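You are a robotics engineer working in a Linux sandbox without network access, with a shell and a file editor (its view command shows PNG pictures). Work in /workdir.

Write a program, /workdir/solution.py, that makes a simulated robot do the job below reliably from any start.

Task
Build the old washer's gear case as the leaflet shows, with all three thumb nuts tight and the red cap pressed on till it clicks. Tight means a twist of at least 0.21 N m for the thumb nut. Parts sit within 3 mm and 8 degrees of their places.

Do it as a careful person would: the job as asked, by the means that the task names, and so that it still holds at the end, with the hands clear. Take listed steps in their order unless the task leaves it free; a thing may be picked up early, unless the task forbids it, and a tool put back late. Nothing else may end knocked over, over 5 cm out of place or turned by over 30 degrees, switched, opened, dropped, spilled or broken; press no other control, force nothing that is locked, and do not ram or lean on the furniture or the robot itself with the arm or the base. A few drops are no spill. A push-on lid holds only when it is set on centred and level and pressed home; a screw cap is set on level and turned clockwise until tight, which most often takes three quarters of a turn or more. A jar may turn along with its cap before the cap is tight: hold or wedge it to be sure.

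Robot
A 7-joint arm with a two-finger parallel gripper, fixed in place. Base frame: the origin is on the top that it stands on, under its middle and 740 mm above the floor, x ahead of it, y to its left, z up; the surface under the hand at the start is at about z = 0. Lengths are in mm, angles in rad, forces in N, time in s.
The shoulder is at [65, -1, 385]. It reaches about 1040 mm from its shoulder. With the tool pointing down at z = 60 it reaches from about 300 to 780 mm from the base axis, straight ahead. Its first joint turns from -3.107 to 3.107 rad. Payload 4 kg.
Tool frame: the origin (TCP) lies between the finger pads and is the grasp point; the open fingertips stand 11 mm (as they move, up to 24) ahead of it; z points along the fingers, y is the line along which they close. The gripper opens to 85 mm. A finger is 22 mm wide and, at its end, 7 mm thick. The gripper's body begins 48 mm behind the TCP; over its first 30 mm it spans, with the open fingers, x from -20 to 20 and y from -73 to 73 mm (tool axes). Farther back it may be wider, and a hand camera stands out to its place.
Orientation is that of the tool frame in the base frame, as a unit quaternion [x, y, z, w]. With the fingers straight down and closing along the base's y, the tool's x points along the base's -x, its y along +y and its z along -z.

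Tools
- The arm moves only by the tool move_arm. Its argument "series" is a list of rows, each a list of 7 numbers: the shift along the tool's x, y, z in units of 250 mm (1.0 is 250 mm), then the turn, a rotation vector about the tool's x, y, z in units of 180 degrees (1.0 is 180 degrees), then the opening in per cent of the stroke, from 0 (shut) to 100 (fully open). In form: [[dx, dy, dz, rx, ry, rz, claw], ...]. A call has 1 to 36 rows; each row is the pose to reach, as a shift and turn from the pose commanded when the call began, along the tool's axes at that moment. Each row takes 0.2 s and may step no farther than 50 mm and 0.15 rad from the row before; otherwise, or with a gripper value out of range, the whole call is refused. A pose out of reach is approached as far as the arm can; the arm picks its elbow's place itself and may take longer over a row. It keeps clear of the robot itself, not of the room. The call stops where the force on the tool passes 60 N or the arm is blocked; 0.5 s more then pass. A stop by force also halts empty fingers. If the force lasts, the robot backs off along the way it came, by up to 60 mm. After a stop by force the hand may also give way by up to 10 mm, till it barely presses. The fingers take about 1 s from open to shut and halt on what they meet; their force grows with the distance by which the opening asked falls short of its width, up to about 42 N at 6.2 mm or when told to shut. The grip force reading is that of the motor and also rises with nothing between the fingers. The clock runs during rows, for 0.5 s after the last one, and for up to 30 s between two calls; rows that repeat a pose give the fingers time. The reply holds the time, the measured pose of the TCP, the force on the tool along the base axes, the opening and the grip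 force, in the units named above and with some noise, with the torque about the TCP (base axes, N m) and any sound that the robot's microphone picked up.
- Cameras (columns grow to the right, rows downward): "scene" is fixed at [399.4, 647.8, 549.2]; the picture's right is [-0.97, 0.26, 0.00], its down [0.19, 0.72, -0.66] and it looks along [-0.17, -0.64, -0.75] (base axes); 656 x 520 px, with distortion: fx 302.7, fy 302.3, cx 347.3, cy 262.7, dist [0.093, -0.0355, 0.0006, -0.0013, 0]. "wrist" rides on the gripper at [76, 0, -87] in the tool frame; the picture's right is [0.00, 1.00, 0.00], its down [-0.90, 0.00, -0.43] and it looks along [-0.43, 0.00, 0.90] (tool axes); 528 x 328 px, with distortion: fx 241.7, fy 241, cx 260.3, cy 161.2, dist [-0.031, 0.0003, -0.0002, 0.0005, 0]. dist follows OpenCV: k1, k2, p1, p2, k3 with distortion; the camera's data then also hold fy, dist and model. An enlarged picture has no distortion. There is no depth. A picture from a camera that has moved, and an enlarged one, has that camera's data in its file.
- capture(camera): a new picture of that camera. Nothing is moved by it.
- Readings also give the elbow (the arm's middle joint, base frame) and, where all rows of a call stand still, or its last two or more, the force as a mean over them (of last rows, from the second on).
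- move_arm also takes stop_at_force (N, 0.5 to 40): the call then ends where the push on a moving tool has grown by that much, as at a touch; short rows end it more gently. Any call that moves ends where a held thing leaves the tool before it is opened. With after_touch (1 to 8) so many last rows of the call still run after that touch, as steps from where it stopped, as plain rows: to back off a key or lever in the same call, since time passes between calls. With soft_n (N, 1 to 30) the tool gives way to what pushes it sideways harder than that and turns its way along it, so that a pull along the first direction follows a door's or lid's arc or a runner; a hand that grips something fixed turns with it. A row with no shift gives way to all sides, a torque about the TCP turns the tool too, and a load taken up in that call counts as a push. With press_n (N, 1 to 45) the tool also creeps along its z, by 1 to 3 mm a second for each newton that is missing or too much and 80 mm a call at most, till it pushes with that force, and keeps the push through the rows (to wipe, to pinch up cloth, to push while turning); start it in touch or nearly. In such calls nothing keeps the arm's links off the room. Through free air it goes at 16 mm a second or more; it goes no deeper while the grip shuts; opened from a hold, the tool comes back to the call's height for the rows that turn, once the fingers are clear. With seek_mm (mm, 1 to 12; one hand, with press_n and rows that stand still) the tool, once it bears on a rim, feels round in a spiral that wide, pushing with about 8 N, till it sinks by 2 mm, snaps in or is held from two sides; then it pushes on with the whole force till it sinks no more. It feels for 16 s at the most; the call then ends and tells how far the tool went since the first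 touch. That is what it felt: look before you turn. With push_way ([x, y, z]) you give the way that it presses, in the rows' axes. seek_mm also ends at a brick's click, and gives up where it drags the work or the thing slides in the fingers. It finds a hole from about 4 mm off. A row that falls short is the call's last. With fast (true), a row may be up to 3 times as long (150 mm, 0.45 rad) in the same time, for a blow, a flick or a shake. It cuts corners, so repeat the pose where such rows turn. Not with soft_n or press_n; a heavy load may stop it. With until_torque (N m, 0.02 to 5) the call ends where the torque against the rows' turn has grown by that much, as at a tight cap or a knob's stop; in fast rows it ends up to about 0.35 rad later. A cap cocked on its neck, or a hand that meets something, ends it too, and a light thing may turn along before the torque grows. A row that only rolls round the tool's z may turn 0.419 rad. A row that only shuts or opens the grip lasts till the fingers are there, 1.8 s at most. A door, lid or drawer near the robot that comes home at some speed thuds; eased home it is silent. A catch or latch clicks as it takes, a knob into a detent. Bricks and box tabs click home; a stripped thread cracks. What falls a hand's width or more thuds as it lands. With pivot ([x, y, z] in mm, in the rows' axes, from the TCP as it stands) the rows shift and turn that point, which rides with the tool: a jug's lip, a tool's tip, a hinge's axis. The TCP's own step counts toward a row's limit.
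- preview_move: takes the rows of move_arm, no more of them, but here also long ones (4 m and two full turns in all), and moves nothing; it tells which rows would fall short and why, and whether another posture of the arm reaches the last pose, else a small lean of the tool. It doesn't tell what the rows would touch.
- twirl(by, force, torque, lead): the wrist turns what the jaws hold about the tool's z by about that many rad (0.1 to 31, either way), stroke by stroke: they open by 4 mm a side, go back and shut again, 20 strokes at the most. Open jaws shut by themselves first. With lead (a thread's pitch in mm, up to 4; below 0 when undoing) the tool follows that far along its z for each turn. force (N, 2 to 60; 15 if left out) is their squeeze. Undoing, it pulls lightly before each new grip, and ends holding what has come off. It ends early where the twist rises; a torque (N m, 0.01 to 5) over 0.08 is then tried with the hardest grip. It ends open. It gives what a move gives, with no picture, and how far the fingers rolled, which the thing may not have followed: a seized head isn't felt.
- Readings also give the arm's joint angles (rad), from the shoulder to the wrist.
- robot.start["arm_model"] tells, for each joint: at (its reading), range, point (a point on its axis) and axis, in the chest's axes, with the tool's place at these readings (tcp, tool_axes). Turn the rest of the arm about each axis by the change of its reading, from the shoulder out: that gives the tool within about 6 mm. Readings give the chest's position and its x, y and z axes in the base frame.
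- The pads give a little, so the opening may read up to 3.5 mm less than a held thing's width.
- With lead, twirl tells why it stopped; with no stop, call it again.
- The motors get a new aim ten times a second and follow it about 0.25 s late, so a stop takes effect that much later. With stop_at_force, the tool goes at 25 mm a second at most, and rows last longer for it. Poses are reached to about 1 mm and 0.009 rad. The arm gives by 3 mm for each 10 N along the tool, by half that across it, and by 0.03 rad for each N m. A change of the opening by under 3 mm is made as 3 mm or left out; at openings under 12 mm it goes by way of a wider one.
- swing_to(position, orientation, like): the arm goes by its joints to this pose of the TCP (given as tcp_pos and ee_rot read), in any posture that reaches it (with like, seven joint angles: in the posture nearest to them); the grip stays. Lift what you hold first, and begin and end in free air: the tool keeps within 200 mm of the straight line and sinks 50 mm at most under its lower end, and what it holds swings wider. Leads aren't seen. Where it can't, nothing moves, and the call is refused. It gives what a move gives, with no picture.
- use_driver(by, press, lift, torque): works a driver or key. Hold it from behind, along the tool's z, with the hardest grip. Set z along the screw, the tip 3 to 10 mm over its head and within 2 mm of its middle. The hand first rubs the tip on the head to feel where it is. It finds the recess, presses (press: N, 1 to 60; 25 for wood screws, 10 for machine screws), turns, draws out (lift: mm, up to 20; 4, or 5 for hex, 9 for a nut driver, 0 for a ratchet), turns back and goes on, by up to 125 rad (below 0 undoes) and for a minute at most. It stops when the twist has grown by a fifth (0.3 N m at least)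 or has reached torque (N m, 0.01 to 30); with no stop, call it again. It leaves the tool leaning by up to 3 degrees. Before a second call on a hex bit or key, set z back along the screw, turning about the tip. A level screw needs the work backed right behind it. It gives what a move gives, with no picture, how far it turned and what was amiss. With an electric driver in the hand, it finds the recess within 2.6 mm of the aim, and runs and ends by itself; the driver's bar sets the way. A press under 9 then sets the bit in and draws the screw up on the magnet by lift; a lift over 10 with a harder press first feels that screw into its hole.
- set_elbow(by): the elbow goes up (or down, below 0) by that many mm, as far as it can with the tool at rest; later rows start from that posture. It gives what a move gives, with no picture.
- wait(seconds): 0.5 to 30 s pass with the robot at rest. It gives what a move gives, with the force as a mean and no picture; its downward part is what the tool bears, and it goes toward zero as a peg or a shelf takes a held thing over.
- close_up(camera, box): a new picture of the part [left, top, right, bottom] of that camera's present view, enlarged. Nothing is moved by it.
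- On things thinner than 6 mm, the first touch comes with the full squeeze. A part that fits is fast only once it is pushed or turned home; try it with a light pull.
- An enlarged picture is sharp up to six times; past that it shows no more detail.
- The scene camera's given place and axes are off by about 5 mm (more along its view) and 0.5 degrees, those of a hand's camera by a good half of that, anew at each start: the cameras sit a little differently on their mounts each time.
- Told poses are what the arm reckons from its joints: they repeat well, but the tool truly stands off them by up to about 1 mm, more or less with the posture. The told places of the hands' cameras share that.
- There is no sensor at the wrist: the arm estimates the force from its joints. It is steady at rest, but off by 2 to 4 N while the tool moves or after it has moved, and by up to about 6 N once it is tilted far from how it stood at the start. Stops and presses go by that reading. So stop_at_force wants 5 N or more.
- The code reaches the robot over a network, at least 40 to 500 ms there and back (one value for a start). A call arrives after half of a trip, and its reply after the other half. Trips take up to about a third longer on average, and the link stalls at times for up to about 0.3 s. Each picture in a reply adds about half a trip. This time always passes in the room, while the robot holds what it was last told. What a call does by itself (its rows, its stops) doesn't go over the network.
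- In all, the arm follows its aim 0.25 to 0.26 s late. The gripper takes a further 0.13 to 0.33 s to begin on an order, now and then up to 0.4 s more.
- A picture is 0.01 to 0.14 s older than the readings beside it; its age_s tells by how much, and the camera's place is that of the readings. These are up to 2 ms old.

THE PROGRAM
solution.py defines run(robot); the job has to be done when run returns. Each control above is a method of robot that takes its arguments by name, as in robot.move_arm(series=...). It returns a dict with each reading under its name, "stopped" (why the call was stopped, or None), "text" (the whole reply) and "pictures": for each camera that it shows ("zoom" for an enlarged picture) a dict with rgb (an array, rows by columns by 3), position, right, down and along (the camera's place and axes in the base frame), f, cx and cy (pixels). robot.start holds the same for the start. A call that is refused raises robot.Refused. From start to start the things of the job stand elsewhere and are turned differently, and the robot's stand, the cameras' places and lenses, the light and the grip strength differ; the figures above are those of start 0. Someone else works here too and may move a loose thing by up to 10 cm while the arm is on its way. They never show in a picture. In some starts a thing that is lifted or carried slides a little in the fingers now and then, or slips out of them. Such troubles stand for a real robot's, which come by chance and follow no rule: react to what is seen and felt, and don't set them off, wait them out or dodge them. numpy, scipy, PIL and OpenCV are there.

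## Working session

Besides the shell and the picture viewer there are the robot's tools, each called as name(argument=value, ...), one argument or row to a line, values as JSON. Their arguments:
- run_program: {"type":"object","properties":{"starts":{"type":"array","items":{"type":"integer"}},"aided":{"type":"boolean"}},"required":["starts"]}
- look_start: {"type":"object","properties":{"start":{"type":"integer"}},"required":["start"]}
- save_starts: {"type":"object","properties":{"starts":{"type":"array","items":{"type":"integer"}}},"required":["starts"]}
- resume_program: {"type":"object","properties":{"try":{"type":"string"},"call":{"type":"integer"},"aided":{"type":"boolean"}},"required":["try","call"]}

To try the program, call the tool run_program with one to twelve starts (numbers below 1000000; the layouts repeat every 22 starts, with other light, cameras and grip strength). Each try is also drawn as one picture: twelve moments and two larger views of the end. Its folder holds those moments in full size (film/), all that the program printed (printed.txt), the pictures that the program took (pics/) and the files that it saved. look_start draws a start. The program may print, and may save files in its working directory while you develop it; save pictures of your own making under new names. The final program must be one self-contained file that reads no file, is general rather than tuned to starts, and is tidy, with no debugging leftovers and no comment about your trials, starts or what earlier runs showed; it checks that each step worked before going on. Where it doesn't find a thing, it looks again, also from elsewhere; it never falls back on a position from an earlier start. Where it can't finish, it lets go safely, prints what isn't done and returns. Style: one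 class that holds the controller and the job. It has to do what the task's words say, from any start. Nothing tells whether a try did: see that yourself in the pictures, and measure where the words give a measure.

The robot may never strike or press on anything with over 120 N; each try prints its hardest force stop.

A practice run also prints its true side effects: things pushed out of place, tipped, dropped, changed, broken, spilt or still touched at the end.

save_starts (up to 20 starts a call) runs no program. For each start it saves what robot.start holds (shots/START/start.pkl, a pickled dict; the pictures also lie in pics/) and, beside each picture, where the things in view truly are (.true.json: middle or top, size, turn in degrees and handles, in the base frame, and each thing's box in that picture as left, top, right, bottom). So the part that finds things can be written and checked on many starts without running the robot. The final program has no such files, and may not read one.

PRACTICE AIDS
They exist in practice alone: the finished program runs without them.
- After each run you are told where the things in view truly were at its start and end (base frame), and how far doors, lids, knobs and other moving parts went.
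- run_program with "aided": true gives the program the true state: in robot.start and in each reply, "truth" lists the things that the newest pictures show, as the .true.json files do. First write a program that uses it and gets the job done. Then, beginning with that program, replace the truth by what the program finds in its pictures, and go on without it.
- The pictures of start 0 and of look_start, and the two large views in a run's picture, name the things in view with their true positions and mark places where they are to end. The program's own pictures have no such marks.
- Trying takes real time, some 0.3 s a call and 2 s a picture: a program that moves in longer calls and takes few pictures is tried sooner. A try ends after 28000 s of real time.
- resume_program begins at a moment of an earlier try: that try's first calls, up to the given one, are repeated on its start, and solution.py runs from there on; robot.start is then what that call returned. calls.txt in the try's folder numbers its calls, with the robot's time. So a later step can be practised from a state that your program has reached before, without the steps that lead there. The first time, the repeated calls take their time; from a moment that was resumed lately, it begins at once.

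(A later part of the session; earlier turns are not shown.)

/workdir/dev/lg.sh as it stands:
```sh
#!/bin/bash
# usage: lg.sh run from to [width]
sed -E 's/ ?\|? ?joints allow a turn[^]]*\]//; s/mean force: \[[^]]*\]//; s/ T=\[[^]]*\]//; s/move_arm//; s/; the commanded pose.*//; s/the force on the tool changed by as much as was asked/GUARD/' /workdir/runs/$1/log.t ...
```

run_program(
  starts=[0,1,4,8,2,14,15,16],
  aided=true,
)

```text
start 0: the program ran to its end; ended at 774 s after 403 calls; force stops 0; side effects: none; picture: runs/020_start0/film.png
truly, at the start (base frame, mm): thrust bearing middle [478.0, 472.0, 20.0], turned -180.0 degrees; thrust bearing middle [528.0, 472.0, 20.0], turned -180.0 degrees; flanged bush middle [485.0, 415.0, 26.0], turned -180.0 degrees; planet gear middle [215.0, 465.0, 21.0], turned -180.0 degrees; flanged bush middle [540.0, 415.0, 26.0], turned -180.0 degrees; planet gear middle [153.0, 465.0, 21.0], turned -180.0 degrees; flanged bush middle [595.0, 415.0, 26.0], turned -180.0 degrees; planet gear middle [91.0, 465.0, 21.0], turned -180.0 degrees; flanged bush middle [650.0, 415.0, 26.0], turned -180.0 degrees; planet gear middle [29.0, 465.0, 21.0], turned -180.0 degrees; sun gear shaft middle [485.0, 340.0, 51.0], turned -180.0 degrees; ring gear middle [615.0, 298.0, 27.0], turned -180.0 degrees; gear case cover middle [160.0, 303.0, 19.0], turned 180.0 degrees; shaft seal middle [25.0, 270.0, 20.0], turned -180.0 degrees; belt pulley middle [28.0, 345.0, 16.0], turned -180.0 degrees; thumb nut middle [585.0, 472.0, 16.0], turned -180.0 degrees
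truly, at the end (base frame, mm): thrust bearing middle [528.0, 472.0, 20.0], turned -180.0 degrees; flanged bush middle [88.0, 428.0, 26.0], turned -72.0 degrees; planet gear middle [382.0, 346.0, 45.0], turned 73.0 degrees; flanged bush middle [382.0, 346.0, 40.0], turned 120.0 degrees; planet gear middle [153.0, 465.0, 21.0], turned -180.0 degrees; flanged bush middle [595.0, 415.0, 26.0], turned -180.0 degrees; planet gear middle [91.0, 465.0, 21.0], turned -180.0 degrees; flanged bush middle [650.0, 415.0, 26.0], turned -180.0 degrees; planet gear middle [29.0, 465.0, 21.0], turned -180.0 degrees; sun gear shaft middle [350.0, 346.0, 75.0], turned 83.0 degrees; ring gear middle [615.0, 298.0, 27.0], turned -180.0 degrees; gear case cover middle [160.0, 303.0, 19.0], turned -180.0 degrees; shaft seal middle [25.0, 270.0, 20.0], turned -180.0 degrees; belt pulley middle [28.0, 345.0, 16.0], turned -180.0 degrees; thumb nut middle [412.0, 381.0, 80.0], turned 57.0 degrees; thumb nut middle [635.0, 472.0, 16.0], turned -180.0 degrees
bush: forced drop
planet: forced drop
sun: forced drop
nut: forced drop
cap: forced drop
cap: it would not go on
The gear case is built: the thumb nuts are tight and the cap has clicked.

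start 1: the program ran to its end; ended at 1011 s after 536 calls; force stops 0; side effects: none; picture: runs/020_start1/film.png
truly, at the start (base frame, mm): thrust bearing middle [478.0, 472.0, 20.0], turned -180.0 degrees; thrust bearing middle [528.0, 472.0, 20.0], turned -180.0 degrees; flanged bush middle [485.0, 415.0, 26.0], turned -180.0 degrees; planet gear middle [215.0, 465.0, 21.0], turned -180.0 degrees; flanged bush middle [540.0, 415.0, 26.0], turned -180.0 degrees; planet gear middle [153.0, 465.0, 21.0], turned -180.0 degrees; flanged bush middle [595.0, 415.0, 26.0], turned -180.0 degrees; planet gear middle [91.0, 465.0, 21.0], turned -180.0 degrees; flanged bush middle [650.0, 415.0, 26.0], turned -180.0 degrees; planet gear middle [29.0, 465.0, 21.0], turned -180.0 degrees; sun gear shaft middle [485.0, 340.0, 51.0], turned -180.0 degrees; ring gear middle [615.0, 298.0, 27.0], turned -180.0 degrees; gear case cover middle [160.0, 303.0, 19.0], turned 180.0 degrees; shaft seal middle [25.0, 270.0, 20.0], turned -180.0 degrees; belt pulley middle [28.0, 345.0, 16.0], turned -180.0 degrees; thumb nut middle [585.0, 472.0, 16.0], turned -180.0 degrees
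truly, at the end (base frame, mm): thrust bearing middle [528.0, 472.0, 20.0], turned -180.0 degrees; flanged bush middle [92.0, 298.0, 26.0], turned 162.0 degrees; planet gear middle [382.0, 346.0, 45.0], turned -69.0 degrees; flanged bush middle [382.0, 346.0, 40.0], turned 134.0 degrees; planet gear middle [153.0, 465.0, 21.0], turned -180.0 degrees; flanged bush middle [595.0, 415.0, 26.0], turned -180.0 degrees; planet gear middle [91.0, 465.0, 21.0], turned 180.0 degrees; flanged bush middle [650.0, 415.0, 26.0], turned -180.0 degrees; planet gear middle [29.0, 465.0, 21.0], turned -180.0 degrees; sun gear shaft middle [351.0, 346.0, 75.0], turned -50.0 degrees; ring gear middle [615.0, 298.0, 27.0], turned -180.0 degrees; gear case cover middle [160.0, 303.0, 19.0], turned -180.0 degrees; shaft seal middle [25.0, 270.0, 20.0], turned -180.0 degrees; belt pulley middle [28.0, 345.0, 16.0], turned -180.0 degrees; thumb nut middle [412.0, 381.0, 80.0], turned -18.0 degrees; thumb nut middle [635.0, 472.0, 16.0], turned -180.0 degrees
bearing: stopped in row 1: the held thing left the tool; the commanded pose is now the measured one
bush: the fingers did not close on it
bush: it is no longer where it was
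bush: forced drop
planet: forced drop
planet: the fingers met something beside it
planet: the fingers met something beside it
planet: it had to be drawn to where there is more room
planet: the fingers met something beside it
planet: the fingers met something beside it
planet: it had to be drawn to where there is more room
planet: the fingers met something beside it
planet: the fingers met something beside it
planet: it had to be drawn to where there is more room
planet: the fingers met something beside it
planet: the fingers met something beside it
planet: it had to be drawn to where there is more room
planet: stopped in row 1: the held thing left the tool; the commanded pose is now the measured one
sun: forced drop
sun: stopped in row 5: the held thing left the tool; the commanded pose is now the measured one
nut: forced drop
cap: forced drop
The gear case is built: the thumb nuts are tight and the cap has clicked.

start 4: the program ran to its end; ended at 849 s after 444 calls; force stops 0; side effects: none; picture: runs/020_start4/film.png
truly, at the start (base frame, mm): thrust bearing middle [478.0, 472.0, 20.0], turned -180.0 degrees; thrust bearing middle [528.0, 472.0, 20.0], turned -180.0 degrees; flanged bush middle [485.0, 415.0, 26.0], turned -180.0 degrees; planet gear middle [215.0, 465.0, 21.0], turned -180.0 degrees; flanged bush middle [540.0, 415.0, 26.0], turned -180.0 degrees; planet gear middle [153.0, 465.0, 21.0], turned -180.0 degrees; flanged bush middle [595.0, 415.0, 26.0], turned -180.0 degrees; planet gear middle [91.0, 465.0, 21.0], turned -180.0 degrees; flanged bush middle [650.0, 415.0, 26.0], turned -180.0 degrees; planet gear middle [29.0, 465.0, 21.0], turned -180.0 degrees; sun gear shaft middle [485.0, 340.0, 51.0], turned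 -180.0 degrees; ring gear middle [615.0, 298.0, 27.0], turned -180.0 degrees; gear case cover middle [160.0, 303.0, 19.0], turned 180.0 degrees; shaft seal middle [25.0, 270.0, 20.0], turned -180.0 degrees; belt pulley middle [28.0, 345.0, 16.0], turned -180.0 degrees; thumb nut middle [585.0, 472.0, 16.0], turned -180.0 degrees
truly, at the end (base frame, mm): thrust bearing middle [528.0, 472.0, 20.0], turned -180.0 degrees; flanged bush middle [350.0, 377.0, 40.0], turned 138.0 degrees; planet gear middle [350.0, 377.0, 45.0], turned -17.0 degrees; flanged bush middle [540.0, 415.0, 26.0], turned 180.0 degrees; planet gear middle [153.0, 465.0, 21.0], turned -180.0 degrees; flanged bush middle [595.0, 415.0, 26.0], turned -180.0 degrees; planet gear middle [91.0, 465.0, 21.0], turned -180.0 degrees; flanged bush middle [650.0, 415.0, 26.0], turned -180.0 degrees; planet gear middle [29.0, 465.0, 21.0], turned -180.0 degrees; sun gear shaft middle [350.0, 345.0, 75.0], turned 154.0 degrees; ring gear middle [615.0, 298.0, 27.0], turned -180.0 degrees; gear case cover middle [160.0, 303.0, 19.0], turned -180.0 degrees; shaft seal middle [25.0, 270.0, 20.0], turned -180.0 degrees; belt pulley middle [28.0, 345.0, 16.0], turned -180.0 degrees; thumb nut middle [643.0, 315.0, 16.0], turned 80.0 degrees; thumb nut middle [635.0, 472.0, 16.0], turned -180.0 degrees
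bearing: stopped in row 1: the held thing left the tool; the commanded pose is now the measured one
bush: the fingers did not close on it
bush: it is no longer where it was
bush: forced drop
bush: the fingers met something beside it
bush: the fingers met something beside it
bush: it had to be drawn to where there is more room
bush: the fingers met something beside it
bush: the fingers met something beside it
bush: it had to be drawn to where there is more room
planet: forced drop
sun: forced drop
nut: forced drop
nut: the fingers met something beside it
nut: the fingers met something beside it
nut: it had to be drawn to where there is more room
nut: the fingers met something beside it
nut: the fingers met something beside it
nut: it had to be drawn to where there is more room
nut: the fingers met something beside it
nut: the fingers met something beside it
nut: it had to be drawn to where there is more room
nut: the fingers met something beside it
nut: the fingers met something beside it
nut: it had to be drawn to where there is more room
nut: the fingers met something beside it
nut: the fingers met something beside it
nut: it had to be drawn to where there is more room
nut: the fingers met something beside it
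nut: the fingers met something beside it
nut: it had to be drawn to where there is more room
nut: the fingers met something beside it
Not finished: the nut could not be fitted. Still to be fitted: 1 bearing, 3 bush, 3 planet, 1 ring, 1 cover, 3 nut, 1 seal, 1 pulley, 1 cap.

start 8: the program ran to its end; ended at 1035 s after 466 calls; force stops 0; side effects: none; picture: runs/020_start8/film.png
truly, at the start (base frame, mm): thrust bearing middle [478.0, 472.0, 20.0], turned -180.0 degrees; thrust bearing middle [528.0, 472.0, 20.0], turned -180.0 degrees; flanged bush middle [485.0, 415.0, 26.0], turned -180.0 degrees; planet gear middle [215.0, 465.0, 21.0], turned -180.0 degrees; flanged bush middle [540.0, 415.0, 26.0], turned -180.0 degrees; planet gear middle [153.0, 465.0, 21.0], turned -180.0 degrees; flanged bush middle [595.0, 415.0, 26.0], turned -180.0 degrees; planet gear middle [91.0, 465.0, 21.0], turned -180.0 degrees; flanged bush middle [650.0, 415.0, 26.0], turned -180.0 degrees; planet gear middle [29.0, 465.0, 21.0], turned -180.0 degrees; sun gear shaft middle [485.0, 340.0, 51.0], turned -180.0 degrees; ring gear middle [615.0, 298.0, 27.0], turned -180.0 degrees; gear case cover middle [160.0, 303.0, 19.0], turned 180.0 degrees; shaft seal middle [25.0, 270.0, 20.0], turned -180.0 degrees; belt pulley middle [28.0, 345.0, 16.0], turned -180.0 degrees; thumb nut middle [585.0, 472.0, 16.0], turned -180.0 degrees
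truly, at the end (base frame, mm): thrust bearing middle [528.0, 472.0, 20.0], turned -180.0 degrees; flanged bush middle [382.0, 345.0, 40.0], turned 12.0 degrees; planet gear middle [382.0, 346.0, 45.0], turned 3.0 degrees; flanged bush middle [540.0, 415.0, 26.0], turned -180.0 degrees; flanged bush middle [595.0, 415.0, 26.0], turned -180.0 degrees; planet gear middle [91.0, 465.0, 21.0], turned -180.0 degrees; flanged bush middle [650.0, 415.0, 26.0], turned -180.0 degrees; planet gear middle [29.0, 465.0, 21.0], turned -180.0 degrees; sun gear shaft middle [350.0, 345.0, 75.0], turned -177.0 degrees; ring gear middle [615.0, 298.0, 27.0], turned 180.0 degrees; gear case cover middle [160.0, 303.0, 19.0], turned -180.0 degrees; belt pulley middle [28.0, 345.0, 16.0], turned -180.0 degrees; thumb nut middle [442.0, 442.0, 16.0], turned -66.0 degrees; thumb nut middle [635.0, 472.0, 16.0], turned -180.0 degrees; thumb nut middle [685.0, 472.0, 16.0], turned -180.0 degrees; shaft cap middle [490.0, 265.0, 16.0], turned -180.0 degrees
bearing: stopped in row 1: the held thing left the tool; the commanded pose is now the measured one
bearing: stopped in row 1: the held thing left the tool; the commanded pose is now the measured one
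bush: forced drop
planet: forced drop
sun: forced drop
nut: forced drop
nut: the fingers did not close on it
nut: the fingers did not close on it
nut: the place is out of reach
nut: the fingers did not close on it
nut: a pose was out of reach
nut: it had to be drawn to where there is more room
nut: a pose was out of reach
nut: the fingers did not close on it
nut: it had to be drawn to where there is more room
nut: the fingers did not close on it
nut: the fingers did not close on it
nut: it had to be drawn to where there is more room
While looking for the nut: a pose was out of reach
nut: the fingers did not close on it
nut: the fingers did not close on it
nut: it had to be drawn to where there is more room
nut: the fingers did not close on it
nut: the fingers did not close on it
nut: it had to be drawn to where there is more room
Not finished: the nut could not be fitted. Still to be fitted: 1 bearing, 3 bush, 3 planet, 1 ring, 1 cover, 3 nut, 1 seal, 1 pulley, 1 cap.

start 2: the program ran to its end; ended at 508 s after 280 calls; force stops 0; side effects: none; picture: runs/020_start2/film.png
truly, at the start (base frame, mm): thrust bearing middle [478.0, 472.0, 20.0], turned -180.0 degrees; thrust bearing middle [528.0, 472.0, 20.0], turned -180.0 degrees; flanged bush middle [485.0, 415.0, 26.0], turned -180.0 degrees; planet gear middle [215.0, 465.0, 21.0], turned -180.0 degrees; flanged bush middle [540.0, 415.0, 26.0], turned -180.0 degrees; planet gear middle [153.0, 465.0, 21.0], turned -180.0 degrees; flanged bush middle [595.0, 415.0, 26.0], turned -180.0 degrees; planet gear middle [91.0, 465.0, 21.0], turned -180.0 degrees; flanged bush middle [650.0, 415.0, 26.0], turned -180.0 degrees; planet gear middle [29.0, 465.0, 21.0], turned -180.0 degrees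; sun gear shaft middle [485.0, 340.0, 51.0], turned -180.0 degrees; ring gear middle [615.0, 298.0, 27.0], turned -180.0 degrees; gear case cover middle [160.0, 303.0, 19.0], turned 180.0 degrees; shaft seal middle [25.0, 270.0, 20.0], turned -180.0 degrees; belt pulley middle [28.0, 345.0, 16.0], turned -180.0 degrees; thumb nut middle [585.0, 472.0, 16.0], turned -180.0 degrees
truly, at the end (base frame, mm): thrust bearing middle [528.0, 472.0, 20.0], turned -180.0 degrees; flanged bush middle [113.0, 372.0, 28.0], turned 85.0 degrees; planet gear middle [381.0, 345.0, 45.0], turned 63.0 degrees; flanged bush middle [382.0, 345.0, 40.0], turned 135.0 degrees; planet gear middle [153.0, 465.0, 21.0], turned -180.0 degrees; flanged bush middle [595.0, 415.0, 26.0], turned -180.0 degrees; planet gear middle [91.0, 465.0, 21.0], turned -180.0 degrees; flanged bush middle [650.0, 415.0, 26.0], turned -180.0 degrees; planet gear middle [29.0, 465.0, 21.0], turned -180.0 degrees; sun gear shaft middle [350.0, 345.0, 75.0], turned -152.0 degrees; ring gear middle [615.0, 298.0, 27.0], turned -180.0 degrees; gear case cover middle [160.0, 303.0, 19.0], turned -180.0 degrees; shaft seal middle [25.0, 270.0, 20.0], turned -180.0 degrees; belt pulley middle [28.0, 345.0, 16.0], turned -180.0 degrees; thumb nut middle [412.0, 381.0, 80.0], turned 6.0 degrees; thumb nut middle [635.0, 472.0, 16.0], turned -180.0 degrees
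bearing: stopped in row 2: the held thing left the tool; the commanded pose is now the measured one
bush: forced drop
planet: forced drop
sun: stopped in row 1: the held thing left the tool; the commanded pose is now the measured one
nut: forced drop
cap: forced drop
The gear case is built: the thumb nuts are tight and the cap has clicked.

start 14: the program ran to its end; ended at 1403 s after 848 calls; force stops 0; side effects: none; picture: runs/020_start14/film.png
truly, at the start (base frame, mm): thrust bearing middle [478.0, 472.0, 20.0], turned -180.0 degrees; thrust bearing middle [528.0, 472.0, 20.0], turned -180.0 degrees; flanged bush middle [485.0, 415.0, 26.0], turned -180.0 degrees; planet gear middle [215.0, 465.0, 21.0], turned -180.0 degrees; flanged bush middle [540.0, 415.0, 26.0], turned -180.0 degrees; planet gear middle [153.0, 465.0, 21.0], turned -180.0 degrees; flanged bush middle [595.0, 415.0, 26.0], turned -180.0 degrees; planet gear middle [91.0, 465.0, 21.0], turned -180.0 degrees; flanged bush middle [650.0, 415.0, 26.0], turned -180.0 degrees; planet gear middle [29.0, 465.0, 21.0], turned -180.0 degrees; sun gear shaft middle [485.0, 340.0, 51.0], turned -180.0 degrees; ring gear middle [615.0, 298.0, 27.0], turned -180.0 degrees; gear case cover middle [160.0, 303.0, 19.0], turned 180.0 degrees; shaft seal middle [25.0, 270.0, 20.0], turned -180.0 degrees; belt pulley middle [28.0, 345.0, 16.0], turned -180.0 degrees; thumb nut middle [585.0, 472.0, 16.0], turned -180.0 degrees
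truly, at the end (base frame, mm): ring gear middle [352.0, 348.0, 41.0], turned -134.0 degrees; gear case cover middle [351.0, 336.0, 70.0], turned 180.0 degrees; belt pulley middle [352.0, 348.0, 99.0], turned -180.0 degrees; thumb nut middle [413.0, 382.0, 73.0], turned 88.0 degrees; thumb nut middle [290.0, 383.0, 73.0], turned -154.0 degrees; thumb nut middle [351.0, 276.0, 73.0], turned 175.0 degrees; shaft cap middle [352.0, 348.0, 116.0], turned -180.0 degrees; gear case base middle [352.0, 347.0, 45.0], turned 180.0 degrees; green work board middle [351.0, 361.0, 9.0], turned 180.0 degrees; leaflet middle [341.0, 69.0, 133.0], turned -178.0 degrees
bush: stopped in row 4: the held thing left the tool; the commanded pose is now the measured one
planet: stopped in row 1: the held thing left the tool; the commanded pose is now the measured one
planet: stopped in row 1: the held thing left the tool; the commanded pose is now the measured one
bearing: stopped in row 1: the held thing left the tool; the commanded pose is now the measured one
cover: it is no longer where it was
The gear case is built: the thumb nuts are tight and the cap has clicked.

start 15: the program ran to its end; ended at 1175 s after 793 calls; force stops 0; side effects: none; picture: runs/020_start15/film.png
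truly, at the start (base frame, mm): thrust bearing middle [478.0, 472.0, 20.0], turned -180.0 degrees; thrust bearing middle [528.0, 472.0, 20.0], turned -180.0 degrees; flanged bush middle [485.0, 415.0, 26.0], turned -180.0 degrees; planet gear middle [215.0, 465.0, 21.0], turned -180.0 degrees; flanged bush middle [540.0, 415.0, 26.0], turned -180.0 degrees; planet gear middle [153.0, 465.0, 21.0], turned -180.0 degrees; flanged bush middle [595.0, 415.0, 26.0], turned -180.0 degrees; planet gear middle [91.0, 465.0, 21.0], turned -180.0 degrees; flanged bush middle [650.0, 415.0, 26.0], turned -180.0 degrees; planet gear middle [29.0, 465.0, 21.0], turned -180.0 degrees; sun gear shaft middle [485.0, 340.0, 51.0], turned -180.0 degrees; ring gear middle [615.0, 298.0, 27.0], turned -180.0 degrees; gear case cover middle [160.0, 303.0, 19.0], turned 180.0 degrees; shaft seal middle [25.0, 270.0, 20.0], turned -180.0 degrees; belt pulley middle [28.0, 345.0, 16.0], turned -180.0 degrees; thumb nut middle [585.0, 472.0, 16.0], turned -180.0 degrees
truly, at the end (base frame, mm): ring gear middle [351.0, 347.0, 41.0], turned -135.0 degrees; gear case cover middle [351.0, 335.0, 70.0], turned 180.0 degrees; belt pulley middle [351.0, 347.0, 99.0], turned -180.0 degrees; thumb nut middle [413.0, 382.0, 73.0], turned 103.0 degrees; thumb nut middle [290.0, 383.0, 73.0], turned -154.0 degrees; thumb nut middle [351.0, 276.0, 73.0], turned 175.0 degrees; shaft cap middle [351.0, 347.0, 116.0], turned 180.0 degrees; gear case base middle [351.0, 347.0, 45.0], turned 180.0 degrees; green work board middle [350.0, 361.0, 9.0], turned 180.0 degrees; leaflet middle [434.0, 74.0, 133.0], turned -174.0 degrees
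bearing: stopped in row 1: the held thing left the tool; the commanded pose is now the measured one
planet: it is no longer where it was
bearing: stopped in row 2: the held thing left the tool; the commanded pose is now the measured one
The gear case is built: the thumb nuts are tight and the cap has clicked.

start 16: the program ran to its end; ended at 1330 s after 843 calls; force stops 0; side effects: none; picture: runs/020_start16/film.png
truly, at the start (base frame, mm): thrust bearing middle [478.0, 472.0, 20.0], turned -180.0 degrees; thrust bearing middle [528.0, 472.0, 20.0], turned -180.0 degrees; flanged bush middle [485.0, 415.0, 26.0], turned -180.0 degrees; planet gear middle [215.0, 465.0, 21.0], turned -180.0 degrees; flanged bush middle [540.0, 415.0, 26.0], turned -180.0 degrees; planet gear middle [153.0, 465.0, 21.0], turned -180.0 degrees; flanged bush middle [595.0, 415.0, 26.0], turned -180.0 degrees; planet gear middle [91.0, 465.0, 21.0], turned -180.0 degrees; flanged bush middle [650.0, 415.0, 26.0], turned -180.0 degrees; planet gear middle [29.0, 465.0, 21.0], turned -180.0 degrees; sun gear shaft middle [485.0, 340.0, 51.0], turned -180.0 degrees; ring gear middle [615.0, 298.0, 27.0], turned -180.0 degrees; gear case cover middle [160.0, 303.0, 19.0], turned 180.0 degrees; shaft seal middle [25.0, 270.0, 20.0], turned -180.0 degrees; belt pulley middle [28.0, 345.0, 16.0], turned -180.0 degrees; thumb nut middle [585.0, 472.0, 16.0], turned -180.0 degrees
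truly, at the end (base frame, mm): ring gear middle [351.0, 346.0, 41.0], turned -135.0 degrees; gear case cover middle [351.0, 334.0, 70.0], turned 180.0 degrees; belt pulley middle [351.0, 347.0, 99.0], turned 180.0 degrees; thumb nut middle [413.0, 382.0, 73.0], turned 101.0 degrees; thumb nut middle [290.0, 382.0, 73.0], turned -153.0 degrees; thumb nut middle [351.0, 275.0, 73.0], turned -170.0 degrees; shaft cap middle [351.0, 346.0, 116.0], turned -180.0 degrees; gear case base middle [351.0, 346.0, 45.0], turned 180.0 degrees; green work board middle [350.0, 361.0, 9.0], turned 180.0 degrees; leaflet middle [379.0, 63.0, 133.0], turned -175.0 degrees
bearing: stopped in row 1: the held thing left the tool; the commanded pose is now the measured one
bearing: stopped in row 1: the held thing left the tool; the commanded pose is now the measured one
The gear case is built: the thumb nuts are tight and the cap has clicked.
```

```bash
cd /workdir && for s in 0 1 2 4 8 14 15 16; do echo "--- $s"; grep -E "^(DD|SD|== end)" runs/020_start$s/log.txt | cut -c1-200; done
```

```text
--- 0
DD bush mat [68.0, 421.0, 58.0] []
DD planet mat [347.0, 454.0, 52.0] []
DD sun mat [186.0, 382.0, 92.0] [([187.0, 360.0, 22.0], 91)]
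SD sun slant 1.08
SD done [213.64, 454.82, 129.77, -0.26, 1.08] []
DD nut mat [527.0, 428.0, 41.0] []
DD cap base [271.0, 327.0, 123.0] []
SD cap slant 0.28
SD done [441.84, 235.34, 84.48, 1.57, 0.28] []
SD cap slant 2.52
SD done [455.7, 436.33, 164.29, 2.36, 1.08] []
SD cap slant 1.08
SD done [426.8, 489.22, 164.18, -0.52, 1.07] []
== end at call 403 t=774 real=1237
--- 1
DD bush mat [94.0, 320.0, 57.0] []
DD planet base [338.0, 385.0, 136.0] [([325.0, 362.0, 38.0], 90)]
SD planet slant 1.86
SD done [207.63, 442.91, 139.4, -0.25, 1.08] []
DD sun mat [194.0, 458.0, 91.0] [([194.0, 477.0, 19.0], 98)]
SD sun slant 1.11
SD done [247.01, 458.37, 130.5, 2.63, 1.08] []
DD nut base [405.0, 326.0, 159.0] []
DD cap mat [268.0, 411.0, 40.0] []
SD cap slant 2.15
SD done [211.79, 442.33, 164.3, -0.25, 1.08] []
SD cap slant 1.07
SD done [395.88, 478.55, 164.25, -0.51, 1.07] []
== end at call 536 t=1011 real=1526
--- 2
DD bush mat [134.0, 365.0, 58.0] [([113.0, 372.0, 28.0], 16)]
DD planet mat [279.0, 435.0, 52.0] []
DD nut mat [234.0, 422.0, 41.0] []
DD cap mat [268.0, 457.0, 42.0] []
SD cap slant 1.1
SD done [458.27, 437.62, 164.9, 2.36, 1.08] []
== end at call 280 t=508 real=773
--- 4
DD bush base [366.0, 294.0, 148.0] [([373.0, 324.0, 31.0], 97)]
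SD bush slant 1.56
SD done [414.65, 482.2, 140.45, -0.51, 1.08] []
DD planet mat [534.0, 414.0, 60.0] []
DD sun base [388.0, 400.0, 177.0] [([423.0, 457.0, 19.0], 97)]
SD sun slant 1.39
SD done [430.42, 459.81, 130.12, 1.07, 1.08] []
DD nut mat [616.0, 300.0, 46.0] []
== end at call 444 t=849 real=1360
--- 8
DD bush mat [306.0, 423.0, 61.0] []
DD planet base [402.0, 406.0, 148.0] [([420.0, 428.0, 24.0], 90)]
SD planet slant 1.09
SD done [431.05, 452.59, 139.45, -0.79, 1.08] []
DD sun mat [580.0, 335.0, 92.0] [([586.0, 330.0, 47.0], 45)]
SD sun slant 0.81
SD done [508.12, 341.08, 128.58, 2.09, 0.8] []
DD nut base [272.0, 365.0, 159.0] [([259.0, 370.0, 22.0], 90)]
SD nut slant 1.05
SD done [432.04, 451.54, 163.54, -0.79, 1.05] []
== end at call 466 t=1035 real=1365
--- 14
== end at call 848 t=1403 real=4029
--- 15
== end at call 793 t=1175 real=3507
--- 16
== end at call 843 t=1330 real=3931
```

```bash
cd /workdir && grep -n "== install" runs/020_start4/log.txt runs/020_start8/log.txt runs/020_start1/log.txt; cat runs/020_start4/printed.txt | tail -5
```

```text
runs/020_start4/log.txt:25:== install 1 bearing at call 19 t=34 real=47
runs/020_start4/log.txt:81:== install 2 bush at call 58 t=92 real=142
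runs/020_start4/log.txt:268:== install 3 planet at call 172 t=318 real=496
runs/020_start4/log.txt:326:== install 4 sun at call 212 t=391 real=608
runs/020_start4/log.txt:420:== install 5 nut at call 268 t=516 real=806
runs/020_start8/log.txt:25:== install 1 bearing at call 19 t=38 real=47
runs/020_start8/log.txt:95:== install 2 bush at call 69 t=120 real=185
runs/020_start8/log.txt:148:== install 3 planet at call 104 t=190 real=293
runs/020_start8/log.txt:258:== install 4 sun at call 177 t=340 real=577
runs/020_start8/log.txt:355:== install 5 nut at call 238 t=476 real=777
runs/020_start1/log.txt:25:== install 1 bearing at call 19 t=33 real=46
runs/020_start1/log.txt:81:== install 2 bush at call 58 t=89 real=144
runs/020_start1/log.txt:152:== install 3 planet at call 102 t=170 real=259
runs/020_start1/log.txt:429:== install 4 sun at call 278 t=537 real=846
runs/020_start1/log.txt:548:== install 5 nut at call 349 t=693 real=1071
runs/020_start1/log.txt:596:== install 6 cap at call 379 t=738 real=1142
nut: the fingers met something beside it
nut: the fingers met something beside it
nut: it had to be drawn to where there is more room
nut: the fingers met something beside it
Not finished: the nut could not be fitted. Still to be fitted: 1 bearing, 3 bush, 3 planet, 1 ring, 1 cover, 3 nut, 1 seal, 1 pulley, 1 cap.
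```

```bash
cd /workdir && dev/lg.sh 020_start4 275 325 220
```

```text
#275 t=533 r=5 [9] travel<_pick  p=[595.6, 413.9, 87.9] F=[-0.6, -1.7, 1.1] gap=27.6 gf=40.8 j7=0.85 
#276 t=534 r=2 [6] travel<_pick  p=[606.1, 356.4, 89.2] F=[0.0, -1.8, 1.8] gap=27.6 gf=41.1 j7=0.37 
#277 t=537 r=2 [7] travel<_pick  p=[616.3, 299.9, 90.3] F=[-2.3, -1.4, 2.2] gap=27.6 gf=40.7 j7=-0.07 
#278 t=538 r=2 [5] travel<_pick  p=[616.5, 299.7, 161.7] F=[-0.4, -2.6, 1.9] gap=27.6 gf=40.8 j7=-0.18 
#279 t=540 r=2 [5] travel<_pick  p=[616.6, 299.7, 164.1] F=[1.0, -0.1, 0.5] gap=27.6 gf=40.8 j7=-0.19 
#280 t=546 r=9 [16] _pick<install {'stop_at_force': 10} p=[616.5, 299.6, 45.6] F=[-0.5, -2.9, 7.2] gap=27.6 gf=40.9 j7=-0.21 
#281 t=548 r=10 [1] grip<_pick  p=[616.2, 299.9, 46.1] F=[-0.7, 0.1, 2.9] gap=41.2 gf=0.1 j7=-0.21 
#282 t=549 r=3 [2] _pick<install  p=[615.5, 299.1, 101.5] F=[0.9, -1.1, 0.9] gap=41.6 gf=0.1 j7=-0.19 
#283 t=549 capture _truthof<_pick {}
DD nut mat [616.0, 300.0, 46.0] []
#284 t=550 r=1 [2] withdraw<regroup  p=[616.4, 299.9, 162.5] F=[-1.1, -1.7, 0.0] gap=41.2 gf=0.0 j7=-0.18 
#285 t=552 r=1 [5] travel<overview  p=[616.9, 299.4, 163.0] F=[-1.2, 0.8, 1.1] gap=85.2 gf=0.1 j7=-0.21 
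#286 t=554 r=1 [6] travel<overview  p=[616.0, 300.0, 242.2] F=[-2.4, -1.4, 2.2] gap=85.2 gf=0.1 j7=-0.10 
#287 t=557 r=2 [12] travel<overview  p=[615.6, 320.1, 292.6] F=[-0.9, -0.9, 1.0] gap=85.2 gf=0.1 j7=0.93 
  -> take_stock bearing 528,471,7 0.74; bush 650,414,7 0.70; bush 541,414,7 0.70; bush 595,414,7 0.53; cap 490,264,7 0.71; cover 160,316,7 0.50; nut 685,471,7 0.78; nut 635,472,7 0.75; nut 643,313,7 0.50; planet 91,465,7
  -> search None
#289 t=562 r=3 [7] travel<locate  p=[643.4, 313.8, 81.3] F=[-1.8, -0.9, 1.5] gap=34.5 gf=0.1 j7=0.94 
   fit recognise nut [643.25, 313.76, 7.84] axis [0.0, 0.0] head 0.0 score 0.52 tint [0.9, 0.5] d=[0.4, 0.4, 0.4]
  -> locate nut 643,313,7 0.50 => nut 643,314,7 0.36
#291 t=566 r=3 [3] travel<pick  p=[642.5, 313.2, 80.2] F=[-1.0, -0.4, 2.0] gap=38.4 gf=0.0 j7=0.94 
#292 t=567 r=6 [9] pick<_pick {'stop_at_force': 10} p=[644.2, 313.9, 68.6] F=[-0.2, 0.0, 3.9] gap=38.4 gf=0.0 j7=0.93 stopped in row 6: GUARD
  !! pick: Setback the fingers met something beside it
#293 t=568 r=4 [1] withdraw<regroup  p=[642.9, 313.4, 79.5] F=[-1.3, -1.6, 1.7] gap=38.4 gf=0.0 j7=0.93 
#294 t=570 r=1 [3] travel<locate  p=[643.0, 313.2, 80.9] F=[-1.0, -0.1, 1.8] gap=34.5 gf=0.0 j7=0.94 
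   fit recognise nut [643.14, 313.74, 7.75] axis [0.0, 0.0] head 0.0 score 0.50 tint [0.9, 0.5] d=[-0.1, 0.2, 0.3]
   fit recognise nut [642.67, 313.31, 6.78] axis [0.0, 0.0] head 0.0 score 0.59 tint [0.92, 0.46] d=[-0.6, -0.3, -0.7]
  -> locate nut 643,314,7 0.36 => nut 643,314,7 0.35
#297 t=574 r=3 [7] travel<pick  p=[643.2, 314.2, 81.1] F=[-0.5, -0.3, 1.8] gap=38.4 gf=0.0 j7=0.46 
#298 t=576 r=6 [9] pick<_pick {'stop_at_force': 10} p=[644.1, 313.5, 68.6] F=[-2.3, -1.8, 2.9] gap=38.4 gf=0.2 j7=0.46 stopped in row 5: GUARD
  !! pick: Setback the fingers met something beside it
#299 t=577 r=4 [1] withdraw<regroup  p=[643.0, 313.3, 79.4] F=[-0.4, -1.8, 2.8] gap=38.4 gf=0.0 j7=0.47 
#300 t=579 r=1 [7] travel<locate  p=[643.2, 313.4, 80.4] F=[-2.0, -1.6, 1.6] gap=34.5 gf=0.1 j7=0.93 
   fit recognise nut [643.23, 313.68, 7.8] axis [0.0, 0.0] head 0.0 score 0.50 tint [0.91, 0.5] d=[0.1, 0.1, 0.3]
   fit recognise nut [642.69, 313.68, 7.46] axis [0.0, 0.0] head 0.0 score 0.55 tint [0.94, 0.54] d=[-0.5, 0.1, -0.0]
  -> locate nut 643,314,7 0.35 => nut 643,314,7 0.35
#303 t=583 r=2 [11] travel<poise  p=[643.2, 314.0, 81.3] F=[-1.8, -1.5, 4.0] gap=34.5 gf=0.2 j7=0.01 
#304 t=584 r=1 [1] grip<poise  p=[643.2, 313.9, 81.2] F=[-1.8, -1.7, 3.7] gap=0.0 gf=29.2 j7=0.01 
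#305 t=586 r=1 [1] poise<drag  p=[642.6, 313.2, 53.9] F=[-0.1, -2.5, 2.5] gap=0.0 gf=29.6 j7=0.01 
#306 t=588 r=6 [5] drag<pick {'stop_at_force': 7} p=[643.8, 313.9, 48.0] F=[-1.8, -2.5, 3.4] gap=0.0 gf=29.5 j7=-0.01 stopped in row 5: GUARD
#307 t=588 r=5 [1] drag<pick  p=[644.2, 314.2, 47.9] F=[-3.7, -3.4, 6.9] gap=0.0 gf=29.8 j7=-0.01 
#308 t=590 r=10 [6] drag<pick {'stop_at_force': 15} p=[623.9, 306.3, 48.5] F=[-0.2, -0.7, 6.9] gap=0.0 gf=30.9 j7=-0.02 
  !! pick: Setback it had to be drawn to where there is more room
#309 t=591 r=4 [1] withdraw<regroup  p=[622.8, 305.5, 81.6] F=[-0.8, -0.7, 1.9] gap=0.0 gf=29.5 j7=-0.02 
#310 t=595 r=3 [15] travel<overview  p=[622.8, 325.3, 292.3] F=[-1.2, -0.5, -0.5] gap=85.2 gf=0.1 j7=0.96 
  -> take_stock bearing 528,471,7 0.74; bush 650,414,7 0.71; bush 541,414,7 0.70; bush 595,414,7 0.52; cap 490,264,7 0.71; cover 160,316,7 0.50; nut 685,471,7 0.78; nut 635,472,7 0.75; nut 643,313,7 0.48; planet 91,465,7
  -> search None
#312 t=599 r=3 [7] travel<locate  p=[642.9, 313.0, 80.3] F=[-0.3, -0.6, 0.9] gap=34.8 gf=0.1 j7=0.96 
   fit recognise nut [643.76, 313.6, 7.79] axis [0.0, 0.0] head 0.0 score 0.51 tint [0.91, 0.42] d=[0.9, 0.4, 0.3]
  -> locate nut 643,313,7 0.48 => nut 644,313,7 0.38
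#314 t=604 r=3 [7] travel<pick  p=[644.0, 313.1, 81.2] F=[-1.1, -1.0, 2.7] gap=37.6 gf=0.0 j7=1.43 
#315 t=606 r=7 [9] pick<_pick {'stop_at_force': 10} p=[648.4, 315.7, 68.1] F=[-0.7, -0.6, 0.7] gap=38.0 gf=0.4 j7=1.42 stopped in row 6: GUARD
  !! pick: Setback the fingers met something beside it
#316 t=606 r=3 [1] withdraw<regroup  p=[647.3, 315.1, 78.9] F=[-0.4, -0.4, 1.2] gap=37.6 gf=0.1 j7=1.42 
#317 t=608 r=1 [7] travel<locate  p=[645.8, 314.2, 81.0] F=[-0.8, -1.3, 3.1] gap=34.8 gf=0.0 j7=0.96 
   fit recognise nut [643.76, 313.52, 7.75] axis [0.0, 0.0] head 0.0 score 0.52 tint [0.91, 0.54] d=[-0.0, 0.1, 0.3]
   fit recognise nut [643.28, 313.11, 6.98] axis [0.0, 0.0] head 0.0 score 0.55 tint [0.95, 0.5] d=[-0.5, -0.3, -0.5]
  -> locate nut 644,313,7 0.38 => nut 644,313,7 0.35
#320 t=614 r=3 [11] travel<pick  p=[644.9, 313.7, 80.1] F=[-1.1, -0.4, 0.2] gap=37.6 gf=0.1 j7=1.90 
#321 t=616 r=6 [9] pick<_pick {'stop_at_force': 10} p=[645.3, 314.6, 68.4] F=[-0.8, -0.5, 4.3] gap=37.6 gf=0.0 j7=1.90 stopped in row 6: GUARD
  !! pick: Setback the fingers met something beside it
#322 t=617 r=4 [1] withdraw<regroup  p=[644.3, 313.6, 79.3] F=[-1.6, -1.3, 1.9] gap=37.6 gf=0.1 j7=1.91 
#323 t=620 r=2 [11] travel<locate  p=[644.2, 313.3, 80.6] F=[-0.5, -3.0, 2.8] gap=34.8 gf=0.1 j7=0.96 
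   fit recognise nut [643.43, 313.79, 8.14] axis [0.0, 0.0] head 0.0 score 0.47 tint [0.93, 0.62] d=[-0.3, 0.4, 0.7]
   fit recognise nut [642.97, 313.11, 6.33] axis [0.0, 0.0] head 0.0 score 0.56 tint [0.92, 0.58] d=[-0.8, -0.3, -1.2]
  -> locate nut 644,313,7 0.35 => nut 643,313,7 0.31
```

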